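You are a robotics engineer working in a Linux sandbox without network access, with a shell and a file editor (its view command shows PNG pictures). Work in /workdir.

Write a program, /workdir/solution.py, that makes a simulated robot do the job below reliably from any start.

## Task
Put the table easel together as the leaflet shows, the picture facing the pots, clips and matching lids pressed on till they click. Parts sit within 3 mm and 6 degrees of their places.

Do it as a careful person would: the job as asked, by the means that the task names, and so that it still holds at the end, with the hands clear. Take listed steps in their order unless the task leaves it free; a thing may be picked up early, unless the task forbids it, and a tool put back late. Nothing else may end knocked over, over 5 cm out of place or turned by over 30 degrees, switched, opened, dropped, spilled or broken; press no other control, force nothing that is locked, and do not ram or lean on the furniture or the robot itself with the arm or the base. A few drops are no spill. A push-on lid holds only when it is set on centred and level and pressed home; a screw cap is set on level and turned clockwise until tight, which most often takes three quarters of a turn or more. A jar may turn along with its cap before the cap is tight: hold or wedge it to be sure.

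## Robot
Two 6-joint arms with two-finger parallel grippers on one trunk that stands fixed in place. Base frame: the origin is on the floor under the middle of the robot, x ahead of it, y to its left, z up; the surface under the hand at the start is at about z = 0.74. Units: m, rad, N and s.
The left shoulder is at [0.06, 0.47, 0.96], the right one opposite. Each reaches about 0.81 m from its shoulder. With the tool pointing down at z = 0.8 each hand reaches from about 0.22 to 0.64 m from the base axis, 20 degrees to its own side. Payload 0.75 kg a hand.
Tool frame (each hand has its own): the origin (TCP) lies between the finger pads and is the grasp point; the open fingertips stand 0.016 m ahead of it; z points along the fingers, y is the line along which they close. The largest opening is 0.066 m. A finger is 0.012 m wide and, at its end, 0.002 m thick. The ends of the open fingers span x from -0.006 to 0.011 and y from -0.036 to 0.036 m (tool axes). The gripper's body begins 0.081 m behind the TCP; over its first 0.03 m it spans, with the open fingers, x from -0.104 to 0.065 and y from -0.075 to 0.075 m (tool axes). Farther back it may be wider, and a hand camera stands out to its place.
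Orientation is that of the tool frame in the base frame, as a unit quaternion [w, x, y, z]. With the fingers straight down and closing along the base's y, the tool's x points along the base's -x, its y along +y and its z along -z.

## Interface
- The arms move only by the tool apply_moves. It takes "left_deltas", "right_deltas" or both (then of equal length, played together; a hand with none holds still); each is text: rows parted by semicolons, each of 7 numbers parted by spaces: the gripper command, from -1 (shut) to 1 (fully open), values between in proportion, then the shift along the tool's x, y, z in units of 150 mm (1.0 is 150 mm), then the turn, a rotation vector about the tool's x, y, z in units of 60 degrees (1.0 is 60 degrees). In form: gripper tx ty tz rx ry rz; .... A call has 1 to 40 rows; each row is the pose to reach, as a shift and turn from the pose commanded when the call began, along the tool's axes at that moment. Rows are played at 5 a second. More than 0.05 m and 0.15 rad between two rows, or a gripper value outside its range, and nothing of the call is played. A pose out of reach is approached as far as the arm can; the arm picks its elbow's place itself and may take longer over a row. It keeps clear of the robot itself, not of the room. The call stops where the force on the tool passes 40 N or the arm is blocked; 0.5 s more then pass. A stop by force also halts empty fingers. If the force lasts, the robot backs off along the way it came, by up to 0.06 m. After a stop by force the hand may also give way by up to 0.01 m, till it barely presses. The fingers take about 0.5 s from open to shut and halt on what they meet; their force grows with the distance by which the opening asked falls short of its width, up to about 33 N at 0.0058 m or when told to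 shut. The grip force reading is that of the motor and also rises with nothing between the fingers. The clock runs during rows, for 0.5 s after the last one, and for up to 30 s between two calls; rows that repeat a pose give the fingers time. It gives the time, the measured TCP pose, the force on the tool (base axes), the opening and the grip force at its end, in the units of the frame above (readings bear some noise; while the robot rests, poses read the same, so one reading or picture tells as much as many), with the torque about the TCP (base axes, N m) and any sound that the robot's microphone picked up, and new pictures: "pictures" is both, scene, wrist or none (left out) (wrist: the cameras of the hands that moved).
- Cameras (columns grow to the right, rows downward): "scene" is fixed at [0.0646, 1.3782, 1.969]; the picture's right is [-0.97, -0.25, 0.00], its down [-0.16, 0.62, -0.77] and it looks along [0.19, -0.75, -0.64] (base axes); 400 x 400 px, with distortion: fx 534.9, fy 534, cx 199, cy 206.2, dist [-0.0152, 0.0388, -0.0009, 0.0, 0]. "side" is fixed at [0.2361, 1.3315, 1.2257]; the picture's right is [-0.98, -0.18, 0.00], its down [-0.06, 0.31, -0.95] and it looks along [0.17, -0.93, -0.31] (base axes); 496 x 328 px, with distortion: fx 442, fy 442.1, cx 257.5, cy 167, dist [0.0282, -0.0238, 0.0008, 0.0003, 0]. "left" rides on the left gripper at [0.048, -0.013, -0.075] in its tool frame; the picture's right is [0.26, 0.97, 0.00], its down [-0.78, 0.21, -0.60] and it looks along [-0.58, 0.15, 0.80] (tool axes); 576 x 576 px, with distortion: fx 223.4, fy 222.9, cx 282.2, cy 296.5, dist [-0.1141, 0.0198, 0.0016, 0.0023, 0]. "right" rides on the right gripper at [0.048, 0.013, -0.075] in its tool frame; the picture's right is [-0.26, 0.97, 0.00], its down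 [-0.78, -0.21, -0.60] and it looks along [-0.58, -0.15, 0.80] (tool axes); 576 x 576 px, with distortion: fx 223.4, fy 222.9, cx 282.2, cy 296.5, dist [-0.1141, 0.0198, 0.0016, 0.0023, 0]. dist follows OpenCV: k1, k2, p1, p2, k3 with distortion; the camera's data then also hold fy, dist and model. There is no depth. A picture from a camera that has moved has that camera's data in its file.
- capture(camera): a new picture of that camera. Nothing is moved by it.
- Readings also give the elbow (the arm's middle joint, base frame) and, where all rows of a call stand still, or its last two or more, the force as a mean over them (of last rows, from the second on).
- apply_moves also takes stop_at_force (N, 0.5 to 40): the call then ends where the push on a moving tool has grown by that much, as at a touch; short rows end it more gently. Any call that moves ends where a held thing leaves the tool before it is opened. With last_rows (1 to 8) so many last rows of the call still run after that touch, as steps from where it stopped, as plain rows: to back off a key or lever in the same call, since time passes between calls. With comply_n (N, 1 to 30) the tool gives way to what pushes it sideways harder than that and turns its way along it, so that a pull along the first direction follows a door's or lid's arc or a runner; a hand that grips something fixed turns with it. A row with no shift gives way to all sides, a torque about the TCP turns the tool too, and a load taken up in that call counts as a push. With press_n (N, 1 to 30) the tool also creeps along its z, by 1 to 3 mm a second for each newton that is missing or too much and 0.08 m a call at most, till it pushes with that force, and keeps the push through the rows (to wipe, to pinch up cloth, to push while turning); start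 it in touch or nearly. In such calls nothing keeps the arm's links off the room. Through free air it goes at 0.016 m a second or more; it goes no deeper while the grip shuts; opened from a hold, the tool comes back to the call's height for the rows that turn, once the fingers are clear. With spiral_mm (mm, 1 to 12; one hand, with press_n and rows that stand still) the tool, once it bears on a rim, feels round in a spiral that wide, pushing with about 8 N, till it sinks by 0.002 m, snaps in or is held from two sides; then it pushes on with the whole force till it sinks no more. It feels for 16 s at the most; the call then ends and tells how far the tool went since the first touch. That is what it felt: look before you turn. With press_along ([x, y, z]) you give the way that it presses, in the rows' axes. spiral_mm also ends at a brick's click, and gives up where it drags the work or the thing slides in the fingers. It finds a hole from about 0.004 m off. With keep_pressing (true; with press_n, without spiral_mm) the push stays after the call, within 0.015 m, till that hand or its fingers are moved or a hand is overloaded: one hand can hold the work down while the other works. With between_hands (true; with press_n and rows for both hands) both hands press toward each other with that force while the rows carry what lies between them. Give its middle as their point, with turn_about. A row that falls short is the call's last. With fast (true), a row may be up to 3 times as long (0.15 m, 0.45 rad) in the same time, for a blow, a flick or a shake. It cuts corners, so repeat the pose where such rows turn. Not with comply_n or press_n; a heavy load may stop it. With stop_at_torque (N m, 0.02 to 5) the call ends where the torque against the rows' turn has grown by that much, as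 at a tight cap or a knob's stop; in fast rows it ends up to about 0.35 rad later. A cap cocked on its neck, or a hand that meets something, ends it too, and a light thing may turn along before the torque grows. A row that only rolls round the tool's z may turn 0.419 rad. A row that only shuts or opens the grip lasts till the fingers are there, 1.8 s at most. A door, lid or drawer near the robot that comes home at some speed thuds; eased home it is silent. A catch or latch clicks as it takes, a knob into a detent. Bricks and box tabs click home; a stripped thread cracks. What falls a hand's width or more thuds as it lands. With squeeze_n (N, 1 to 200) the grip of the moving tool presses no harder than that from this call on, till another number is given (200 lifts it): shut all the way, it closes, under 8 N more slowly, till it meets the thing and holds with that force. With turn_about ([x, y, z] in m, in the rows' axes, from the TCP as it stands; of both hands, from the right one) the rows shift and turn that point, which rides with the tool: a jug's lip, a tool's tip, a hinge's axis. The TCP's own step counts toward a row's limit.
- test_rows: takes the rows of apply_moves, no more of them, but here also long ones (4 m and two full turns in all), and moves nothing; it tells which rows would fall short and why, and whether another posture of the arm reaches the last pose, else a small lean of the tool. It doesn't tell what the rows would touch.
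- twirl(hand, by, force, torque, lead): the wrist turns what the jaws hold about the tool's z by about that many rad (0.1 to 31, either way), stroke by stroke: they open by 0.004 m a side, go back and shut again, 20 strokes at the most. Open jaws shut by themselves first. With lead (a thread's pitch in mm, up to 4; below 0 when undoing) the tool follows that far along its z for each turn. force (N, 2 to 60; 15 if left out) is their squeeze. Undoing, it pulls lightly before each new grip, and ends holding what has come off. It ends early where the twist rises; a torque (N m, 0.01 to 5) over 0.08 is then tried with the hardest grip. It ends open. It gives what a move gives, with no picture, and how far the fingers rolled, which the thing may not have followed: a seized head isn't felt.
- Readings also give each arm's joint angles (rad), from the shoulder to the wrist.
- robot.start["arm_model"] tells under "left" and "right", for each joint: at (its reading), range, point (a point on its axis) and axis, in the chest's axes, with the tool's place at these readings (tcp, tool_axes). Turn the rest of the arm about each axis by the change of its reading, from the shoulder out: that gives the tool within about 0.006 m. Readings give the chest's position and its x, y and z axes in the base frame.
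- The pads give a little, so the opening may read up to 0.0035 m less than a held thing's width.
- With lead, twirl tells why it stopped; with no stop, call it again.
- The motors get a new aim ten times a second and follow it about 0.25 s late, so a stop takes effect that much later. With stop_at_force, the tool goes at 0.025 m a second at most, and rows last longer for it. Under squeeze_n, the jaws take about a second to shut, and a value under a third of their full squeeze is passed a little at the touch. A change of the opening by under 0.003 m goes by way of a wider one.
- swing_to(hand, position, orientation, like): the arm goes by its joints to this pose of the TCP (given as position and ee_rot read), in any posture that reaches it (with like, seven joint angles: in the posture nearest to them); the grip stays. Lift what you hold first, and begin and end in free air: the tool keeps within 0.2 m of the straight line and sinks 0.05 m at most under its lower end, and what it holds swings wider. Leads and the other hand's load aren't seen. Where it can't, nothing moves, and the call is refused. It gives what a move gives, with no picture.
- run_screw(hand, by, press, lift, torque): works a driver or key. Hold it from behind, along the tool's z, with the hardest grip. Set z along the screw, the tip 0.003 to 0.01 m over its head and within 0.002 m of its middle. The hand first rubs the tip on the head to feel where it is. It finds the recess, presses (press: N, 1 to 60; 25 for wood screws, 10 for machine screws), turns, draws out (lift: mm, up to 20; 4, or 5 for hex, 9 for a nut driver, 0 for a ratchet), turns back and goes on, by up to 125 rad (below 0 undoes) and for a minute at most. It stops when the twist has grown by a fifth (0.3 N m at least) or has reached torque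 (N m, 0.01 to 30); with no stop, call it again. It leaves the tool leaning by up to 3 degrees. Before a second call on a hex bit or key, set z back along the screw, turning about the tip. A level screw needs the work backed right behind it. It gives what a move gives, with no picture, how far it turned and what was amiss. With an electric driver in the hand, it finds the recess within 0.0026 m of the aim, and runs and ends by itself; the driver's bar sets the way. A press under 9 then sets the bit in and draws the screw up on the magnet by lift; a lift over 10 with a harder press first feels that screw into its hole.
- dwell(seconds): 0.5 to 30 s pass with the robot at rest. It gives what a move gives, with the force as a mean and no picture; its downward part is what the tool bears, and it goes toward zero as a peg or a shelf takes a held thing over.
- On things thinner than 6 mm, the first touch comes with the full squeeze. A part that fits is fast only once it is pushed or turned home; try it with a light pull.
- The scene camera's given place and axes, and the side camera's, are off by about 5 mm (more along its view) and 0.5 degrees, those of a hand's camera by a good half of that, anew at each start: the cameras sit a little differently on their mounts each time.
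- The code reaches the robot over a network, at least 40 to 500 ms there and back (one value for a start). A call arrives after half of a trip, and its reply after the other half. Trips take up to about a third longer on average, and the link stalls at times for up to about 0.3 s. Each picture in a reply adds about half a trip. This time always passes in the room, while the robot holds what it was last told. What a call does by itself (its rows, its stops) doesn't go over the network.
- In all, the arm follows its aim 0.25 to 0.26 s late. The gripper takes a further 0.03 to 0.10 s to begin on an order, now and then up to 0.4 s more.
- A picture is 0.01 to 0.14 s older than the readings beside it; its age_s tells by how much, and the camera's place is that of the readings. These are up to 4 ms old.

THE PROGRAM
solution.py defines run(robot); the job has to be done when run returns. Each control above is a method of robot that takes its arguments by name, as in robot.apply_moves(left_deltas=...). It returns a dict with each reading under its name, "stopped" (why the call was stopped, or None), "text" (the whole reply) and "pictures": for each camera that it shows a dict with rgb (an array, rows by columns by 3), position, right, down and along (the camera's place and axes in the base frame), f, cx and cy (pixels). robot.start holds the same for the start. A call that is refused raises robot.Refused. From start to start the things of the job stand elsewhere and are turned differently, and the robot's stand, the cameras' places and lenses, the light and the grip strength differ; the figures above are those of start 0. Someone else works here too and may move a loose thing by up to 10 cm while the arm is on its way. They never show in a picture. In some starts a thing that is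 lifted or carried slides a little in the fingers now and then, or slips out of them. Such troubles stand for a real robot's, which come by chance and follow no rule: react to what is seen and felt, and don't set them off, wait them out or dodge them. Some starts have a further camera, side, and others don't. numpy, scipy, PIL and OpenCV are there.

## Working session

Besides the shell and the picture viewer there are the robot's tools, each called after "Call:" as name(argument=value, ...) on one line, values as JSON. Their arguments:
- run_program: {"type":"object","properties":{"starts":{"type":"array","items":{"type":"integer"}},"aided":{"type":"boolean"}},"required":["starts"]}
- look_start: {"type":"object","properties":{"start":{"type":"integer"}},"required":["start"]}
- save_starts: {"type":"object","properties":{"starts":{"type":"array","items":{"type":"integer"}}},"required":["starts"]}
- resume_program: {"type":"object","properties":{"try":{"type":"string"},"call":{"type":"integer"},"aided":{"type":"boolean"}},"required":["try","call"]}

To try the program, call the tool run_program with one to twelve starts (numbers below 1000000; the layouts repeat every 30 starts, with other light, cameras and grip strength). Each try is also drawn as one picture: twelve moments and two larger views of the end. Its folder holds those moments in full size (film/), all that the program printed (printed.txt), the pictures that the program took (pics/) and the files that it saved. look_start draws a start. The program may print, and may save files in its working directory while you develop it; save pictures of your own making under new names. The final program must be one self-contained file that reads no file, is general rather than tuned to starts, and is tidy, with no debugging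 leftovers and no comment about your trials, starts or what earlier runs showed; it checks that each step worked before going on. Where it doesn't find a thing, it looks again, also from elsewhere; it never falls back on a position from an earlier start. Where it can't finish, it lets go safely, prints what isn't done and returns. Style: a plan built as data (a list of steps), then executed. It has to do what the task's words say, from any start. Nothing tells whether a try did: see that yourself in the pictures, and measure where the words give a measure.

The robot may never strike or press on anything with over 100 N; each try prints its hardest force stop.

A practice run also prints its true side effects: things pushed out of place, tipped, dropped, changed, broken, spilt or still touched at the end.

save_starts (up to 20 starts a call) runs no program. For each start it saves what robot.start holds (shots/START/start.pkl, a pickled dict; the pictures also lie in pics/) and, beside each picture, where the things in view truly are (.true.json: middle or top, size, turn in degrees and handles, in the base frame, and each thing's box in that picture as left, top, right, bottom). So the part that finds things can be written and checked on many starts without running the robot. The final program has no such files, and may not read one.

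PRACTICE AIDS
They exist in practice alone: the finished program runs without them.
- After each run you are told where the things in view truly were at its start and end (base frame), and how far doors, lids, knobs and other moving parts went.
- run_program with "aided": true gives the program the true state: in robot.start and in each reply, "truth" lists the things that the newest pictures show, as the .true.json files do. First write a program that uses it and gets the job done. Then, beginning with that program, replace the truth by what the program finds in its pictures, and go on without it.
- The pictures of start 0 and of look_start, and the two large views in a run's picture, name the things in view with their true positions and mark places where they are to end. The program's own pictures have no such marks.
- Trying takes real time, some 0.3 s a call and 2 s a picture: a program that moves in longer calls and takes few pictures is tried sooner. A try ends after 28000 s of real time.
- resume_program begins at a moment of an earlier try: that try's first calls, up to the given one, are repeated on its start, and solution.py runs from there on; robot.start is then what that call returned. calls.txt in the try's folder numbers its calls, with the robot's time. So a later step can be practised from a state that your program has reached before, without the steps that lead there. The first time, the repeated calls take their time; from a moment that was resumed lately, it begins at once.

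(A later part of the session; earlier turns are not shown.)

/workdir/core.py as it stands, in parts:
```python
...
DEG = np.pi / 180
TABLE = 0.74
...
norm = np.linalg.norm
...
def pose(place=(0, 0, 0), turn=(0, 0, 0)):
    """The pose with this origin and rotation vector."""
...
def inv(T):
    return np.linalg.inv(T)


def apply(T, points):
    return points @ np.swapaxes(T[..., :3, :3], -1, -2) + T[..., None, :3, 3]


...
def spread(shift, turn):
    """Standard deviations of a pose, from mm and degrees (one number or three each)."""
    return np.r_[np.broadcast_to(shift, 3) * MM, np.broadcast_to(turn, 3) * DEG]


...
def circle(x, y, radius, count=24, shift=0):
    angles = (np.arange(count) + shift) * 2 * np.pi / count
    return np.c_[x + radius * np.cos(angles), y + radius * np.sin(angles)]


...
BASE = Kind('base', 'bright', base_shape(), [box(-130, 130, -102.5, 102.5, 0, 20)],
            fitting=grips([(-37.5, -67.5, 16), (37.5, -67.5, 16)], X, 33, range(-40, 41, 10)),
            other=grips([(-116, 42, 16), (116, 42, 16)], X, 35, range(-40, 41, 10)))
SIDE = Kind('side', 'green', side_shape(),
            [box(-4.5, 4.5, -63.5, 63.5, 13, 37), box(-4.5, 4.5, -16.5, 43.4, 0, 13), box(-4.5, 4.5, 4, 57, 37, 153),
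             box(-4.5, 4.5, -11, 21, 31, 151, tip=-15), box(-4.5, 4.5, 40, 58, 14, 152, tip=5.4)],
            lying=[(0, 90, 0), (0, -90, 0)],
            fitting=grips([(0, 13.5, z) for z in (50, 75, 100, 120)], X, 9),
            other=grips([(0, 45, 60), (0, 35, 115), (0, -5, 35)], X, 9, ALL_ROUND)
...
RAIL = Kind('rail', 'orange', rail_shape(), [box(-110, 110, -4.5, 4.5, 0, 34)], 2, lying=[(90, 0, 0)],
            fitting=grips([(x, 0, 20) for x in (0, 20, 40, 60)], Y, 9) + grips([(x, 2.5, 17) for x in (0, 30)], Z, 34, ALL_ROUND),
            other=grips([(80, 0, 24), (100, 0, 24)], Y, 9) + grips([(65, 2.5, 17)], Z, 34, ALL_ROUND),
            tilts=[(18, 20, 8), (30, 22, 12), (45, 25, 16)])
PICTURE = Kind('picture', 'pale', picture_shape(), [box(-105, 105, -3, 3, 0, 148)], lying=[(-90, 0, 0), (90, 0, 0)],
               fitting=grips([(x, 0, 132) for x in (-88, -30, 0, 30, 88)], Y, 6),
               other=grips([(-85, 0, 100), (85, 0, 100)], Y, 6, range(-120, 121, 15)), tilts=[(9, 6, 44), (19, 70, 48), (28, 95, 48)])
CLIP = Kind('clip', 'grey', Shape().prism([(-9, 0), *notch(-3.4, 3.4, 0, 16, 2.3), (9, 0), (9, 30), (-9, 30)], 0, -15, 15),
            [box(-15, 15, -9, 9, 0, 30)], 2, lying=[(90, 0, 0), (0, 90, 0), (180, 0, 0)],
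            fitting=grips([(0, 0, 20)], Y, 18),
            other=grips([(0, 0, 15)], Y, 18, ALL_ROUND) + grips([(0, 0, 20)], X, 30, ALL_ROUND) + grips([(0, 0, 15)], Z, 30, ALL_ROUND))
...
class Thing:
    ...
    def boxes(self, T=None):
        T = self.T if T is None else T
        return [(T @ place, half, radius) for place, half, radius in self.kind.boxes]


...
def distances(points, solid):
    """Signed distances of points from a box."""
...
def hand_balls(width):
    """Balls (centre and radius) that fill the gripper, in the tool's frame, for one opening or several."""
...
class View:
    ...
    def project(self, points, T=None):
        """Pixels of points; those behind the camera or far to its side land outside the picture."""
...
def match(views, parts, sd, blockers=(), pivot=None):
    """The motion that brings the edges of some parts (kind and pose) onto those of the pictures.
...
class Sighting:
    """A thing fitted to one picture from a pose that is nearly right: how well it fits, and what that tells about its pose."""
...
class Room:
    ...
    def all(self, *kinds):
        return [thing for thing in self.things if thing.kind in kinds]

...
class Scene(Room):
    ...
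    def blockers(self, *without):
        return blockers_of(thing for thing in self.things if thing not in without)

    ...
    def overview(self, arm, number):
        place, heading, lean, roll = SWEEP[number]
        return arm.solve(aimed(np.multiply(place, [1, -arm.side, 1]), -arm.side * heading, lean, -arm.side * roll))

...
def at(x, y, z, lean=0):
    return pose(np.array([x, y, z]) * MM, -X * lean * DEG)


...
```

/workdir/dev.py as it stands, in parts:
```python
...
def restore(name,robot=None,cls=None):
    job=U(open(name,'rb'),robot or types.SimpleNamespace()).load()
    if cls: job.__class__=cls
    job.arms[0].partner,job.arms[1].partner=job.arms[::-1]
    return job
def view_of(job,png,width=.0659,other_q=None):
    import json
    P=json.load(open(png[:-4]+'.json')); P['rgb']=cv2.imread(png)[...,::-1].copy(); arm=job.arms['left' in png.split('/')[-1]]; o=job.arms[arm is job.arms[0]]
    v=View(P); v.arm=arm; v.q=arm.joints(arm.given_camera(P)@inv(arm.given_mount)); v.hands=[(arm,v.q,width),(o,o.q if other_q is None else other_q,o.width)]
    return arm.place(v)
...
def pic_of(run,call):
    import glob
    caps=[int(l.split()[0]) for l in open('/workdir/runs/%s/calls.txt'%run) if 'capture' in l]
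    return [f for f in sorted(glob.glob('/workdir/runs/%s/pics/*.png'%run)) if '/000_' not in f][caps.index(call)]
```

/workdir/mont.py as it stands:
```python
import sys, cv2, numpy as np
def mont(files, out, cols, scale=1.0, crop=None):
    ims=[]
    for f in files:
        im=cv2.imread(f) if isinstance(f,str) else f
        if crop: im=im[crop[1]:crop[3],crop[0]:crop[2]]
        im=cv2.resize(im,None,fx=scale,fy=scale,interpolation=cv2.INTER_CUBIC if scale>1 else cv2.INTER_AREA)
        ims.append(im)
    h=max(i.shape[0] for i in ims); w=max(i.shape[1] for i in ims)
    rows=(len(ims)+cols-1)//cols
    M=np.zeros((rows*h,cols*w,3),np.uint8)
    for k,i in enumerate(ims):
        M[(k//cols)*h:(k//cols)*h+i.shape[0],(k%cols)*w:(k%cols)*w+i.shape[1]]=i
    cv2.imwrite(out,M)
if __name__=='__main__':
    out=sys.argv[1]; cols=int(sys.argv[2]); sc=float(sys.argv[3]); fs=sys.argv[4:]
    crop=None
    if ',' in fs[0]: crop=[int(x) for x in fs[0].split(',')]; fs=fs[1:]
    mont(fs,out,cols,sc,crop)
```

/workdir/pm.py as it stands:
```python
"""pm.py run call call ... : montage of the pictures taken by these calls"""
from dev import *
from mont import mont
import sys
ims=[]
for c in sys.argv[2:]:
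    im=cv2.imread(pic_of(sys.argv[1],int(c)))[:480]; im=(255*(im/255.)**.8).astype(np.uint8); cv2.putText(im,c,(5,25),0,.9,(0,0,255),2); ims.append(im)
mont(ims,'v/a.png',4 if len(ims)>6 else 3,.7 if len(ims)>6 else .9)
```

View /workdir/v/a.png

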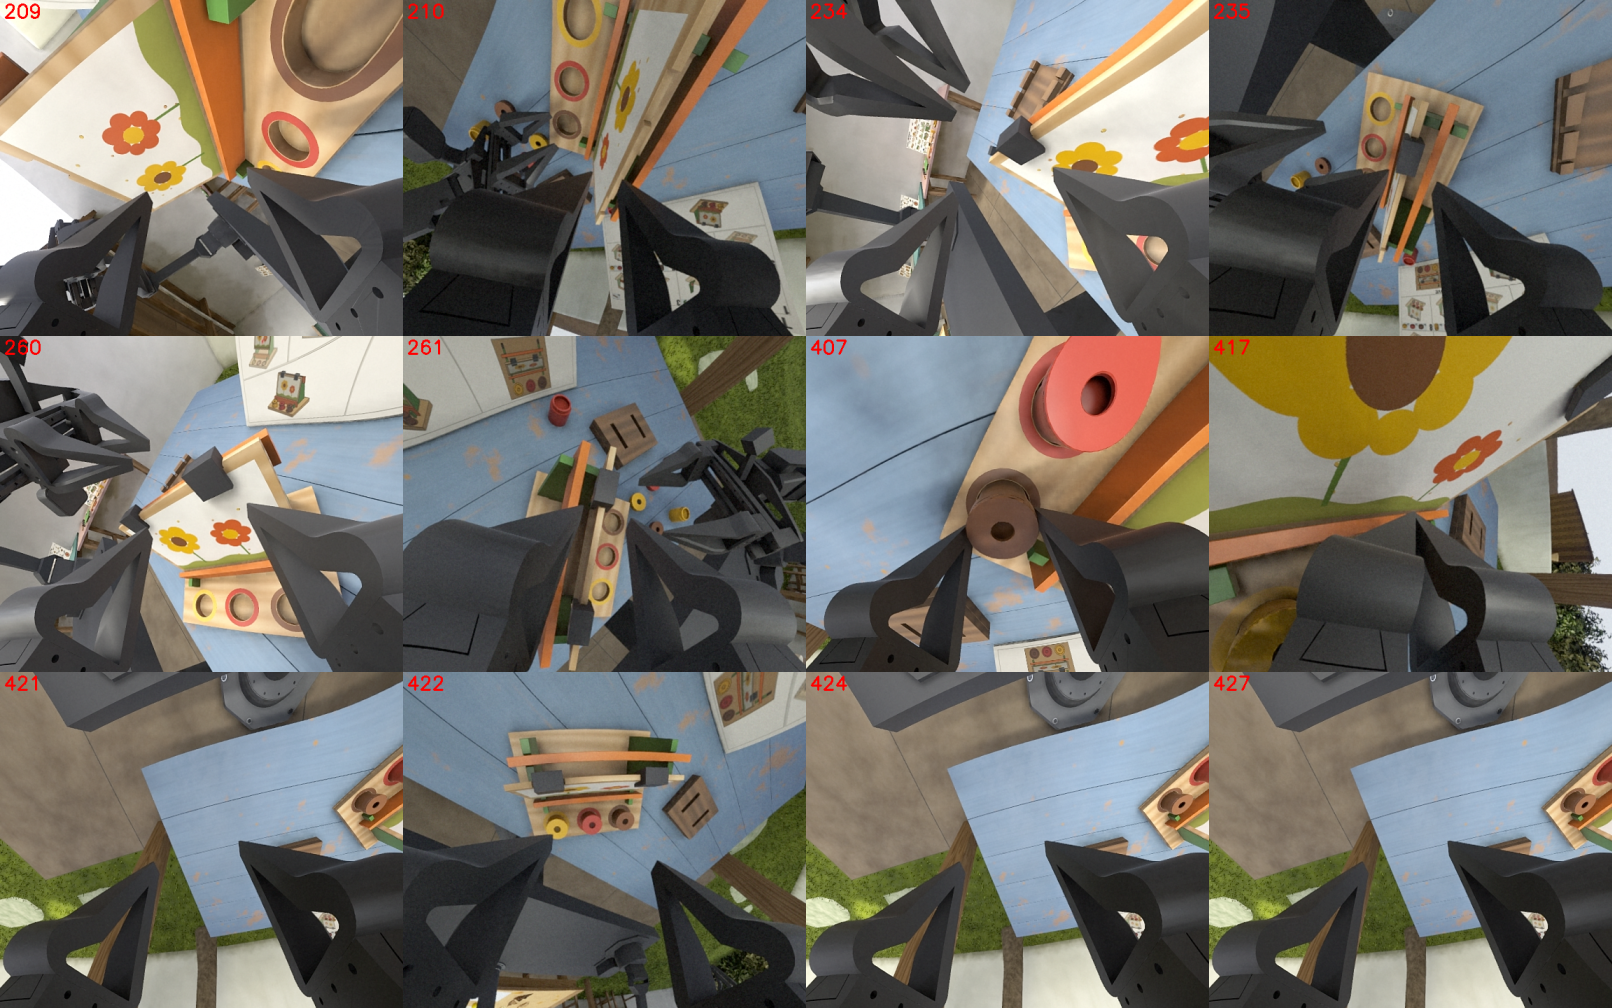

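```bash
cd /workdir; cp solution.py sol_037.py; printf "def run(robot): pass\n" > solution.py; sed -n 410,432p runs/037_start40/calls.txt
```

```text
410 723.1 s apply_moves
411 724.5 s apply_moves
412 726.1 s apply_moves
413 726.3 s capture
414 726.6 s capture
415 731.8 s apply_moves
416 736.8 s apply_moves
417 737.0 s capture
418 740.1 s apply_moves
419 741.2 s apply_moves
420 746.4 s apply_moves
421 746.6 s capture
422 746.9 s capture
423 750.5 s apply_moves
424 750.7 s capture
425 751.1 s capture
426 754.9 s apply_moves
427 755.1 s capture
428 755.4 s capture
429 757.5 s apply_moves
430 757.7 s capture
431 758.0 s capture
432 765.6 s apply_moves
```

Call:
resume_program(try="037_start40", call=417)

```text
start 40: the program ran to its end; ended at 737 s after 0 calls; force stops 0; side effects: none; picture: runs/038_start40/film.png
truly, at the start (base frame, m): easel base middle [0.52, 0.076, 0.75], turned 176.0 degrees; green easel side middle [0.58, -0.177, 0.833], turned -87.0 degrees; green easel side middle [0.583, -0.247, 0.833], turned -87.0 degrees; orange cross rail middle [0.63, 0.313, 0.757], turned -122.0 degrees; orange cross rail middle [0.296, 0.241, 0.757], turned -89.0 degrees; picture board middle [0.585, 0.363, 0.828], turned -104.0 degrees; yellow paint pot middle [0.344, -0.245, 0.762], turned -146.0 degrees; red paint pot middle [0.689, -0.083, 0.762], turned -3.0 degrees; brown paint pot middle [0.477, -0.319, 0.762], turned -81.0 degrees; black picture clip middle [0.409, 0.377, 0.755], turned 127.0 degrees; black picture clip middle [0.361, 0.468, 0.755], turned 5.0 degrees; yellow pot lid middle [0.442, -0.148, 0.746], turned -120.0 degrees; red pot lid middle [0.459, -0.224, 0.746], turned 15.0 degrees; brown pot lid middle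 [0.352, -0.159, 0.746], turned 90.0 degrees; slotted rest middle [0.534, 0.376, 0.753], turned -104.0 degrees
truly, at the end (base frame, m): easel base middle [0.441, 0.047, 0.75], turned -47.0 degrees; green easel side middle [0.402, 0.134, 0.823], turned -47.0 degrees; green easel side middle [0.524, 0.001, 0.823], turned -47.0 degrees; orange cross rail middle [0.431, 0.038, 0.779], turned -47.0 degrees; orange cross rail middle [0.485, 0.088, 0.895], turned 133.0 degrees; picture board middle [0.446, 0.067, 0.855], turned -47.0 degrees; yellow paint pot middle [0.342, 0.057, 0.768], turned -104.0 degrees; red paint pot middle [0.392, 0.002, 0.768], turned 74.0 degrees; brown paint pot middle [0.443, -0.054, 0.768], turned -97.0 degrees; black picture clip middle [0.42, 0.125, 0.92], turned -47.0 degrees; black picture clip middle [0.502, 0.037, 0.92], turned 132.0 degrees; yellow pot lid middle [0.342, 0.057, 0.789], turned -79.0 degrees; red pot lid middle [0.392, 0.002, 0.789], turned 56.0 degrees; brown pot lid middle [0.443, -0.054, 0.789], turned 43.0 degrees; slotted block middle [0.592, -0.212, 0.755], turned -87.0 degrees; slotted rest middle [0.534, 0.376, 0.753], turned -104.0 degrees
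```

Call:
resume_program(try="037_start40", call=210)

```text
start 40: the program ran to its end; ended at 404 s after 0 calls; force stops 0; side effects: none; picture: runs/039_start40/film.png
truly, at the start (base frame, m): easel base middle [0.52, 0.076, 0.75], turned 176.0 degrees; green easel side middle [0.58, -0.177, 0.833], turned -87.0 degrees; green easel side middle [0.583, -0.247, 0.833], turned -87.0 degrees; orange cross rail middle [0.63, 0.313, 0.757], turned -122.0 degrees; orange cross rail middle [0.296, 0.241, 0.757], turned -89.0 degrees; picture board middle [0.585, 0.363, 0.828], turned -104.0 degrees; yellow paint pot middle [0.344, -0.245, 0.762], turned -146.0 degrees; red paint pot middle [0.689, -0.083, 0.762], turned -3.0 degrees; brown paint pot middle [0.477, -0.319, 0.762], turned -81.0 degrees; black picture clip middle [0.409, 0.377, 0.755], turned 127.0 degrees; black picture clip middle [0.361, 0.468, 0.755], turned 5.0 degrees; yellow pot lid middle [0.442, -0.148, 0.746], turned -120.0 degrees; red pot lid middle [0.459, -0.224, 0.746], turned 15.0 degrees; brown pot lid middle [0.352, -0.159, 0.746], turned 90.0 degrees; slotted rest middle [0.534, 0.376, 0.753], turned -104.0 degrees
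truly, at the end (base frame, m): easel base middle [0.442, 0.048, 0.75], turned -47.0 degrees; green easel side middle [0.403, 0.134, 0.823], turned -47.0 degrees; green easel side middle [0.525, 0.001, 0.823], turned -47.0 degrees; orange cross rail middle [0.433, 0.039, 0.779], turned -47.0 degrees; orange cross rail middle [0.486, 0.088, 0.895], turned 133.0 degrees; picture board middle [0.456, 0.06, 0.856], turned -47.0 degrees; yellow paint pot middle [0.344, -0.245, 0.762], turned -146.0 degrees; red paint pot middle [0.689, -0.083, 0.762], turned -3.0 degrees; brown paint pot middle [0.477, -0.319, 0.762], turned -81.0 degrees; black picture clip middle [0.409, 0.377, 0.755], turned 127.0 degrees; black picture clip middle [0.361, 0.468, 0.755], turned 5.0 degrees; yellow pot lid middle [0.442, -0.148, 0.746], turned -120.0 degrees; red pot lid middle [0.459, -0.224, 0.746], turned 15.0 degrees; brown pot lid middle [0.352, -0.159, 0.746], turned 90.0 degrees; slotted block middle [0.592, -0.212, 0.755], turned -87.0 degrees; slotted rest middle [0.534, 0.376, 0.753], turned -104.0 degrees
```

Call:
resume_program(try="037_start40", call=235)

```text
start 40: the program ran to its end; ended at 442 s after 0 calls; force stops 0; side effects: none; picture: runs/040_start40/film.png
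truly, at the start (base frame, m): easel base middle [0.52, 0.076, 0.75], turned 176.0 degrees; green easel side middle [0.58, -0.177, 0.833], turned -87.0 degrees; green easel side middle [0.583, -0.247, 0.833], turned -87.0 degrees; orange cross rail middle [0.63, 0.313, 0.757], turned -122.0 degrees; orange cross rail middle [0.296, 0.241, 0.757], turned -89.0 degrees; picture board middle [0.585, 0.363, 0.828], turned -104.0 degrees; yellow paint pot middle [0.344, -0.245, 0.762], turned -146.0 degrees; red paint pot middle [0.689, -0.083, 0.762], turned -3.0 degrees; brown paint pot middle [0.477, -0.319, 0.762], turned -81.0 degrees; black picture clip middle [0.409, 0.377, 0.755], turned 127.0 degrees; black picture clip middle [0.361, 0.468, 0.755], turned 5.0 degrees; yellow pot lid middle [0.442, -0.148, 0.746], turned -120.0 degrees; red pot lid middle [0.459, -0.224, 0.746], turned 15.0 degrees; brown pot lid middle [0.352, -0.159, 0.746], turned 90.0 degrees; slotted rest middle [0.534, 0.376, 0.753], turned -104.0 degrees
truly, at the end (base frame, m): easel base middle [0.442, 0.048, 0.75], turned -47.0 degrees; green easel side middle [0.403, 0.133, 0.823], turned -47.0 degrees; green easel side middle [0.525, 0.001, 0.823], turned -47.0 degrees; orange cross rail middle [0.433, 0.038, 0.779], turned -47.0 degrees; orange cross rail middle [0.486, 0.088, 0.895], turned 133.0 degrees; picture board middle [0.455, 0.06, 0.856], turned -47.0 degrees; yellow paint pot middle [0.344, -0.245, 0.762], turned -146.0 degrees; red paint pot middle [0.689, -0.083, 0.762], turned -3.0 degrees; brown paint pot middle [0.477, -0.319, 0.762], turned -81.0 degrees; black picture clip middle [0.429, 0.117, 0.921], turned -47.0 degrees; black picture clip middle [0.361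, 0.468, 0.755], turned 5.0 degrees; yellow pot lid middle [0.442, -0.148, 0.746], turned -120.0 degrees; red pot lid middle [0.459, -0.224, 0.746], turned 15.0 degrees; brown pot lid middle [0.352, -0.159, 0.746], turned 90.0 degrees; slotted rest middle [0.534, 0.376, 0.753], turned -104.0 degrees; slotted block middle [0.592, -0.212, 0.755], turned -87.0 degrees
```

Call:
resume_program(try="037_start40", call=261)

```text
start 40: the program ran to its end; ended at 485 s after 0 calls; force stops 0; side effects: none; picture: runs/041_start40/film.png
truly, at the start (base frame, m): easel base middle [0.52, 0.076, 0.75], turned 176.0 degrees; green easel side middle [0.58, -0.177, 0.833], turned -87.0 degrees; green easel side middle [0.583, -0.247, 0.833], turned -87.0 degrees; orange cross rail middle [0.63, 0.313, 0.757], turned -122.0 degrees; orange cross rail middle [0.296, 0.241, 0.757], turned -89.0 degrees; picture board middle [0.585, 0.363, 0.828], turned -104.0 degrees; yellow paint pot middle [0.344, -0.245, 0.762], turned -146.0 degrees; red paint pot middle [0.689, -0.083, 0.762], turned -3.0 degrees; brown paint pot middle [0.477, -0.319, 0.762], turned -81.0 degrees; black picture clip middle [0.409, 0.377, 0.755], turned 127.0 degrees; black picture clip middle [0.361, 0.468, 0.755], turned 5.0 degrees; yellow pot lid middle [0.442, -0.148, 0.746], turned -120.0 degrees; red pot lid middle [0.459, -0.224, 0.746], turned 15.0 degrees; brown pot lid middle [0.352, -0.159, 0.746], turned 90.0 degrees; slotted rest middle [0.534, 0.376, 0.753], turned -104.0 degrees
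truly, at the end (base frame, m): easel base middle [0.442, 0.048, 0.75], turned -47.0 degrees; green easel side middle [0.403, 0.133, 0.823], turned -47.0 degrees; green easel side middle [0.525, 0.001, 0.823], turned -47.0 degrees; orange cross rail middle [0.433, 0.038, 0.779], turned -47.0 degrees; orange cross rail middle [0.486, 0.088, 0.895], turned 133.0 degrees; picture board middle [0.455, 0.058, 0.856], turned -48.0 degrees; yellow paint pot middle [0.344, -0.245, 0.762], turned -146.0 degrees; red paint pot middle [0.689, -0.083, 0.762], turned -3.0 degrees; brown paint pot middle [0.477, -0.319, 0.762], turned -81.0 degrees; black picture clip middle [0.429, 0.116, 0.921], turned -47.0 degrees; black picture clip middle [0.51, 0.027, 0.921], turned 132.0 degrees; yellow pot lid middle [0.442, -0.148, 0.746], turned -120.0 degrees; red pot lid middle [0.459, -0.224, 0.746], turned 15.0 degrees; brown pot lid middle [0.352, -0.159, 0.746], turned 90.0 degrees; slotted block middle [0.592, -0.212, 0.755], turned -87.0 degrees; easel leaflet middle [0.832, 0.044, 0.873], turned -89.0 degrees
```

```bash
cd /workdir; export OMP_NUM_THREADS=1 OPENBLAS_NUM_THREADS=1; cat > t12.py <<'E'
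from dev import *
import glob
j=restore(glob.glob('runs/036_start10/ck_285*')[0],cls=Job)
for a in j.arms: a.calibration[:]=0; a.trim=np.eye(4)
j.base.T=pose((0.442,0.048,TABLE),Z*-47*DEG)
j.things=[j.base]+[t for t in j.things if t.carrier is j.base and not t.kind.round]
pic=j.all(PICTURE)[0]; print([t.kind.name for t in j.things])
caps=[int(l.split()[0]) for l in open('runs/037_start40/calls.txt') if 'capture' in l]
j.arms[0].q=j.overview(j.arms[0],0);j.arms[1].q=j.overview(j.arms[1],0)
for c in caps:
    if c<260 or c>423: continue
    v=view_of(j,pic_of('037_start40',c))
    fixed=[t for t in j.things if t.kind in (BASE,SIDE,RAIL)]
    M=match([v],[(t.kind,t.T) for t in fixed],spread(15,3),j.blockers(*fixed))
    qb=Sighting(v,BASE,M@j.base.T,spread(1,1),[(s,M@T) for s,T in j.blockers(j.base)])
    best=[]
    for dx in (0,-11):
        T=M@j.base.T@at(dx,-2,44.6,16); T=match([v],[(PICTURE,T)],spread(2,1),[(s,M@T_) for s,T_ in j.blockers(pic,*j.all(CLIP))])@T
        s=Sighting(v,PICTURE,T,spread(1,1),[(s,M@T_) for s,T_ in j.blockers(pic)])
        best.append('%5.1f q%.2f n%3d'%((inv(M@j.base.T)@T)[0,3]*1e3,s.quality,s.count))
    print(c,v.arm.name[0],'base q%.2f n%3d'%(qb.quality,qb.count),*best,sep=' | ')
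E
python3 t12.py
```

```text
['base', 'side', 'side', 'picture', 'rail', 'rail', 'clip', 'clip']
260 | r | base q0.96 n176 |   1.0 q0.88 n208 |  -9.5 q0.64 n208
261 | l | base q0.87 n163 |   0.4 q0.92 n147 | -12.2 q0.82 n139
263 | r | base q0.78 n 29 |   8.3 q0.54 n 52 | -11.0 q0.00 n  0
265 | r | base q0.82 n 25 |   5.6 q0.54 n 43 |  -8.9 q0.79 n 16
271 | r | base q0.78 n392 |   1.5 q0.79 n114 |  -7.3 q0.51 n121
274 | r | base q0.85 n384 |   2.5 q0.84 n 78 |  -6.1 q0.59 n 87
275 | l | base q0.54 n292 |  -0.0 q0.16 n 67 | -10.8 q0.15 n 85
280 | r | base q0.80 n383 |   0.4 q0.82 n 59 |  -8.1 q0.61 n 60
281 | l | base q0.78 n299 |  -0.2 q0.93 n 52 |  -8.7 q0.90 n 31
286 | r | base q0.87 n372 |   1.4 q0.86 n130 |  -6.0 q0.62 n139
287 | l | base q0.85 n299 |   0.0 q0.89 n 28 | -11.3 q0.73 n 34
289 | r | base q0.98 n 40 |   0.0 q0.00 n  0 | -11.0 q0.00 n  0
291 | r | base q0.98 n 31 |   0.0 q0.00 n  0 | -11.0 q0.00 n  0
296 | r | base q0.80 n254 |   1.1 q0.69 n176 |  -8.7 q0.38 n180
299 | r | base q0.60 n264 |  -1.3 q0.57 n101 | -10.7 q0.66 n106
300 | l | base q0.47 n233 |   3.0 q0.64 n 94 | -10.9 q0.53 n 85
305 | r | base q0.62 n265 |  -2.0 q0.84 n 83 |  -8.4 q0.80 n 90
306 | l | base q0.76 n260 |   1.7 q0.83 n114 | -12.2 q0.44 n 89
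311 | r | base q0.77 n335 |   0.3 q0.91 n105 | -10.5 q0.50 n 77
312 | l | base q0.82 n264 |   2.0 q0.83 n113 |  -8.4 q0.52 n 63
314 | r | base q0.00 n  0 |   0.0 q0.00 n  0 | -11.0 q0.00 n  0
316 | r | base q0.00 n  0 |   0.0 q0.00 n  0 | -11.0 q0.00 n  0
322 | r | base q0.92 n223 |  -0.0 q0.00 n  0 | -11.0 q0.00 n  0
325 | r | base q0.64 n281 |  -0.1 q0.62 n 62 |  -8.1 q0.25 n 55
326 | l | base q0.41 n227 |   3.0 q0.32 n 94 |  -8.7 q0.29 n 56
331 | r | base q0.62 n290 |   2.0 q0.56 n 37 |  -9.3 q0.18 n 37
332 | l | base q0.39 n241 |   3.1 q0.21 n 75 | -10.6 q0.26 n 67
337 | r | base q0.76 n259 |  -0.1 q0.88 n 78 |  -8.4 q0.64 n 65
338 | l | base q0.45 n220 |   1.2 q0.28 n 92 | -10.4 q0.29 n 99
341 | r | base q0.96 n137 |   2.9 q0.75 n 50 | -11.0 q0.00 n  0
343 | r | base q0.98 n 91 |   3.6 q0.89 n 38 | -11.0 q0.00 n  0
348 | r | base q0.84 n400 |   0.0 q0.61 n204 |  -8.7 q0.46 n197
351 | r | base q0.78 n373 |   1.2 q0.92 n102 |  -6.7 q0.57 n110
352 | l | base q0.42 n305 |   1.3 q0.14 n 75 | -10.2 q0.19 n 88
357 | r | base q0.77 n385 |   1.0 q0.90 n 73 |  -8.2 q0.61 n 71
358 | l | base q0.41 n289 |  -0.7 q0.36 n 58 | -10.2 q0.35 n 45
363 | r | base q0.81 n404 |   1.2 q0.88 n156 |  -6.5 q0.59 n173
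364 | l | base q0.42 n289 |   1.2 q0.43 n 41 | -12.6 q0.43 n 46
366 | r | base q0.00 n  0 |   0.0 q0.00 n  0 | -11.0 q0.00 n  0
368 | r | base q0.00 n  0 |   0.0 q0.00 n  0 | -11.0 q0.00 n  0
373 | r | base q0.82 n375 |   0.3 q0.39 n202 |  -6.7 q0.42 n194
376 | r | base q0.81 n422 |   1.5 q0.55 n141 |  -6.7 q0.42 n131
377 | l | base q0.79 n256 |   1.0 q0.76 n126 | -10.9 q0.68 n102
382 | r | base q0.77 n424 |  -0.5 q0.49 n101 | -10.7 q0.43 n109
383 | l | base q0.77 n258 |  -0.0 q0.74 n104 | -10.9 q0.71 n105
388 | r | base q0.73 n313 |  -3.1 q0.39 n103 | -11.3 q0.80 n127
389 | l | base q0.52 n251 |  -0.7 q0.23 n146 | -11.8 q0.24 n151
391 | r | base q0.86 n153 |  -3.2 q0.75 n 45 | -11.9 q0.87 n 43
393 | r | base q0.85 n156 |  -3.1 q0.89 n 29 | -11.7 q0.00 n  0
398 | r | base q0.64 n273 |  -3.2 q0.62 n 50 | -11.1 q0.79 n 54
401 | r | base q0.57 n267 |  -0.9 q0.37 n 65 |  -8.1 q0.27 n 64
402 | l | base q0.43 n267 |   3.8 q0.51 n 88 |  -5.5 q0.62 n132
407 | r | base q0.63 n301 |  -1.7 q0.31 n 53 |  -8.8 q0.30 n 50
408 | l | base q0.45 n215 |  -2.6 q0.45 n 69 | -13.1 q0.56 n 67
413 | r | base q0.71 n267 |  -3.8 q0.45 n 72 | -11.9 q0.70 n 41
414 | l | base q0.47 n267 |   0.7 q0.77 n111 |  -7.5 q0.66 n110
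417 | l | base q0.17 n256 |  -1.4 q0.33 n130 |  -9.1 q0.31 n127
421 | r | base q0.90 n 79 |  -0.0 q0.00 n  0 | -11.0 q0.00 n  0
422 | l | base q0.84 n179 |  -1.1 q0.75 n105 | -11.9 q0.84 n104
```

```bash
cd /workdir; python3 pm.py 037_start40 363 373 376 377 382 388; sed -n 362,392p runs/037_start40/calls.txt | tr '\n' ';'
```

```text
362 654.9 s apply_moves;363 655.1 s capture;364 655.4 s capture;365 659.8 s apply_moves;366 660.0 s capture;367 661.5 s apply_moves;368 661.7 s capture;369 663.2 s apply_moves;370 664.6 s apply_moves;371 666.0 s apply_moves;372 668.7 s apply_moves;373 668.9 s capture;374 670.2 s apply_moves;375 673.1 s apply_moves;376 673.3 s capture;377 673.6 s capture;378 675.8 s apply_moves;379 676.9 s apply_moves;380 678.1 s apply_moves;381 681.2 s apply_moves;382 681.4 s capture;383 681.7 s capture;384 683.6 s apply_moves;385 684.8 s apply_moves;386 686.2 s apply_moves;387 687.9 s apply_moves;388 688.3 s capture;389 688.6 s capture;390 693.1 s apply_moves;391 693.3 s capture;392 694.8 s apply_moves;
```

View /workdir/v/a.png

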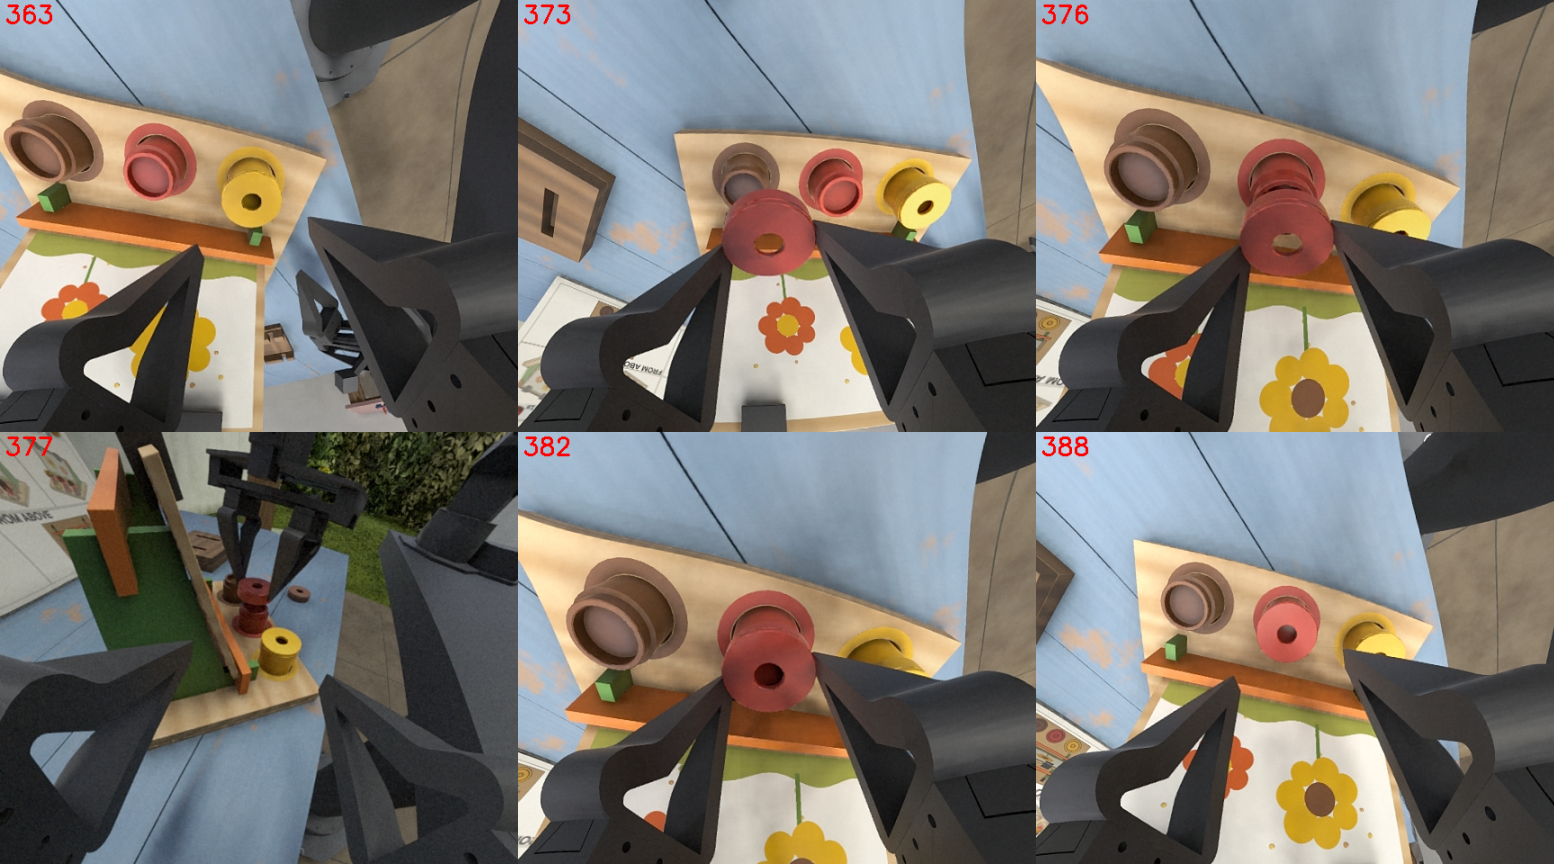

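```bash
cd /workdir; export OMP_NUM_THREADS=1 OPENBLAS_NUM_THREADS=1; cat > t12.py <<'E'
from dev import *
import glob
j=restore(glob.glob('runs/036_start10/ck_285*')[0],cls=Job)
for a in j.arms: a.calibration[:]=0; a.trim=np.eye(4)
j.base.T=pose((0.442,0.048,TABLE),Z*-47*DEG)
j.things=[j.base]+[t for t in j.things if t.carrier is j.base and not t.kind.round]
pic=j.all(PICTURE)[0]; pic.relative=at(0,-2.5,44.6,16)
for c,x in zip(j.all(CLIP),(-60,60)): c.relative=pic.relative@at(x,0,127)
fixed=[t for t in j.things if t.kind in (BASE,SIDE,RAIL)]
def fit(c):
    v=view_of(j,pic_of('037_start40',c)); M=match([v],[(t.kind,t.T) for t in fixed],spread(15,3),j.blockers(*fixed)); M=match([v],[(t.kind,M@t.T) for t in fixed],spread(3,1),[])@M
    v.T=inv(M)@v.T; return v,v.T@inv(v.arm.mount)
for c in (351,357,363,373,376,382,388,401,407):
    v,T=fit(c); B=hand_balls(.044); P=apply(T,B[:,:3]); d=np.min([distances(P,s)-B[:,3] for t in j.all(PICTURE,CLIP) for s in t.boxes()],0)
    print(c,'clear %.1f'%(d.min()*1e3),(B[d.argmin()]*1e3).round(),'tool in base',(inv(j.base.T)@T)[:3].round(2).tolist())
v,T=fit(376); w,_=fit(377)
im=cv2.resize((255*(w.rgb[:300,100:400,::-1]/255.)**.5).astype(np.uint8),None,fx=3,fy=3,interpolation=cv2.INTER_CUBIC); im2=im.copy()
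B=hand_balls(.044); P=apply(T,B[:,:3])
import inspect; print([m for m in dir(w) if m[0]!='_'])
for p,r in zip(P,B[:,3]):
    u=w.project(p[None])[0] if not isinstance(w.project(p[None]),tuple) else w.project(p[None])[0][0]; z=norm(p-w.T[:3,3])
    cv2.circle(im2,tuple(((u-[100,0]+.5)*3).astype(int).tolist()),max(1,int(3*223*r/z)),(255,0,255),1)
cv2.imwrite('v/a.png',np.hstack([im,im2]))
E
python3 t12.py
```

```text
351 clear 11.9 [ -92.   -8. -116.   25.] tool in base [[0.49, -0.87, -0.1, -0.07], [-0.86, -0.5, 0.12, -0.06], [-0.16, 0.03, -0.99, 0.08]]
357 clear 10.2 [ -92.   -8. -116.   25.] tool in base [[0.49, -0.87, -0.09, -0.07], [-0.86, -0.5, 0.13, -0.07], [-0.16, 0.01, -0.99, 0.06]]
363 clear 44.3 [ -92.   -8. -116.   25.] tool in base [[0.49, -0.87, -0.08, -0.07], [-0.86, -0.5, 0.13, -0.08], [-0.16, 0.0, -0.99, 0.12]]
373 clear 41.7 [ -92.   -8. -116.   25.] tool in base [[0.3, -0.95, -0.06, 0.06], [-0.94, -0.31, 0.14, -0.08], [-0.15, 0.01, -0.99, 0.13]]
376 clear 15.4 [ -92.   -8. -116.   25.] tool in base [[0.49, -0.87, -0.1, 0.0], [-0.85, -0.5, 0.14, -0.06], [-0.18, 0.02, -0.98, 0.08]]
382 clear 3.4 [ -92.   -8. -116.   25.] tool in base [[0.49, -0.87, -0.07, 0.0], [-0.86, -0.5, 0.09, -0.07], [-0.11, 0.02, -0.99, 0.06]]
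388 clear 14.0 [ -92.   -8. -116.   25.] tool in base [[0.5, -0.87, 0.0, 0.0], [-0.87, -0.5, -0.03, -0.06], [0.03, 0.02, -1.0, 0.12]]
401 clear 23.1 [ -92.    8. -116.   25.] tool in base [[-0.71, -0.71, -0.0, 0.07], [-0.71, 0.71, -0.01, -0.07], [0.01, -0.0, -1.0, 0.08]]
407 clear 18.8 [ -92.    8. -116.   25.] tool in base [[-0.7, -0.71, -0.01, 0.08], [-0.71, 0.7, -0.01, -0.07], [0.01, 0.0, -1.0, 0.06]]
['T', 'arm', 'blue', 'centre', 'colours', 'focal', 'free', 'hands', 'hide', 'hide_balls', 'lens', 'likeness', 'outline', 'peaks', 'project', 'q', 'rgb', 'shows', 'size']
```

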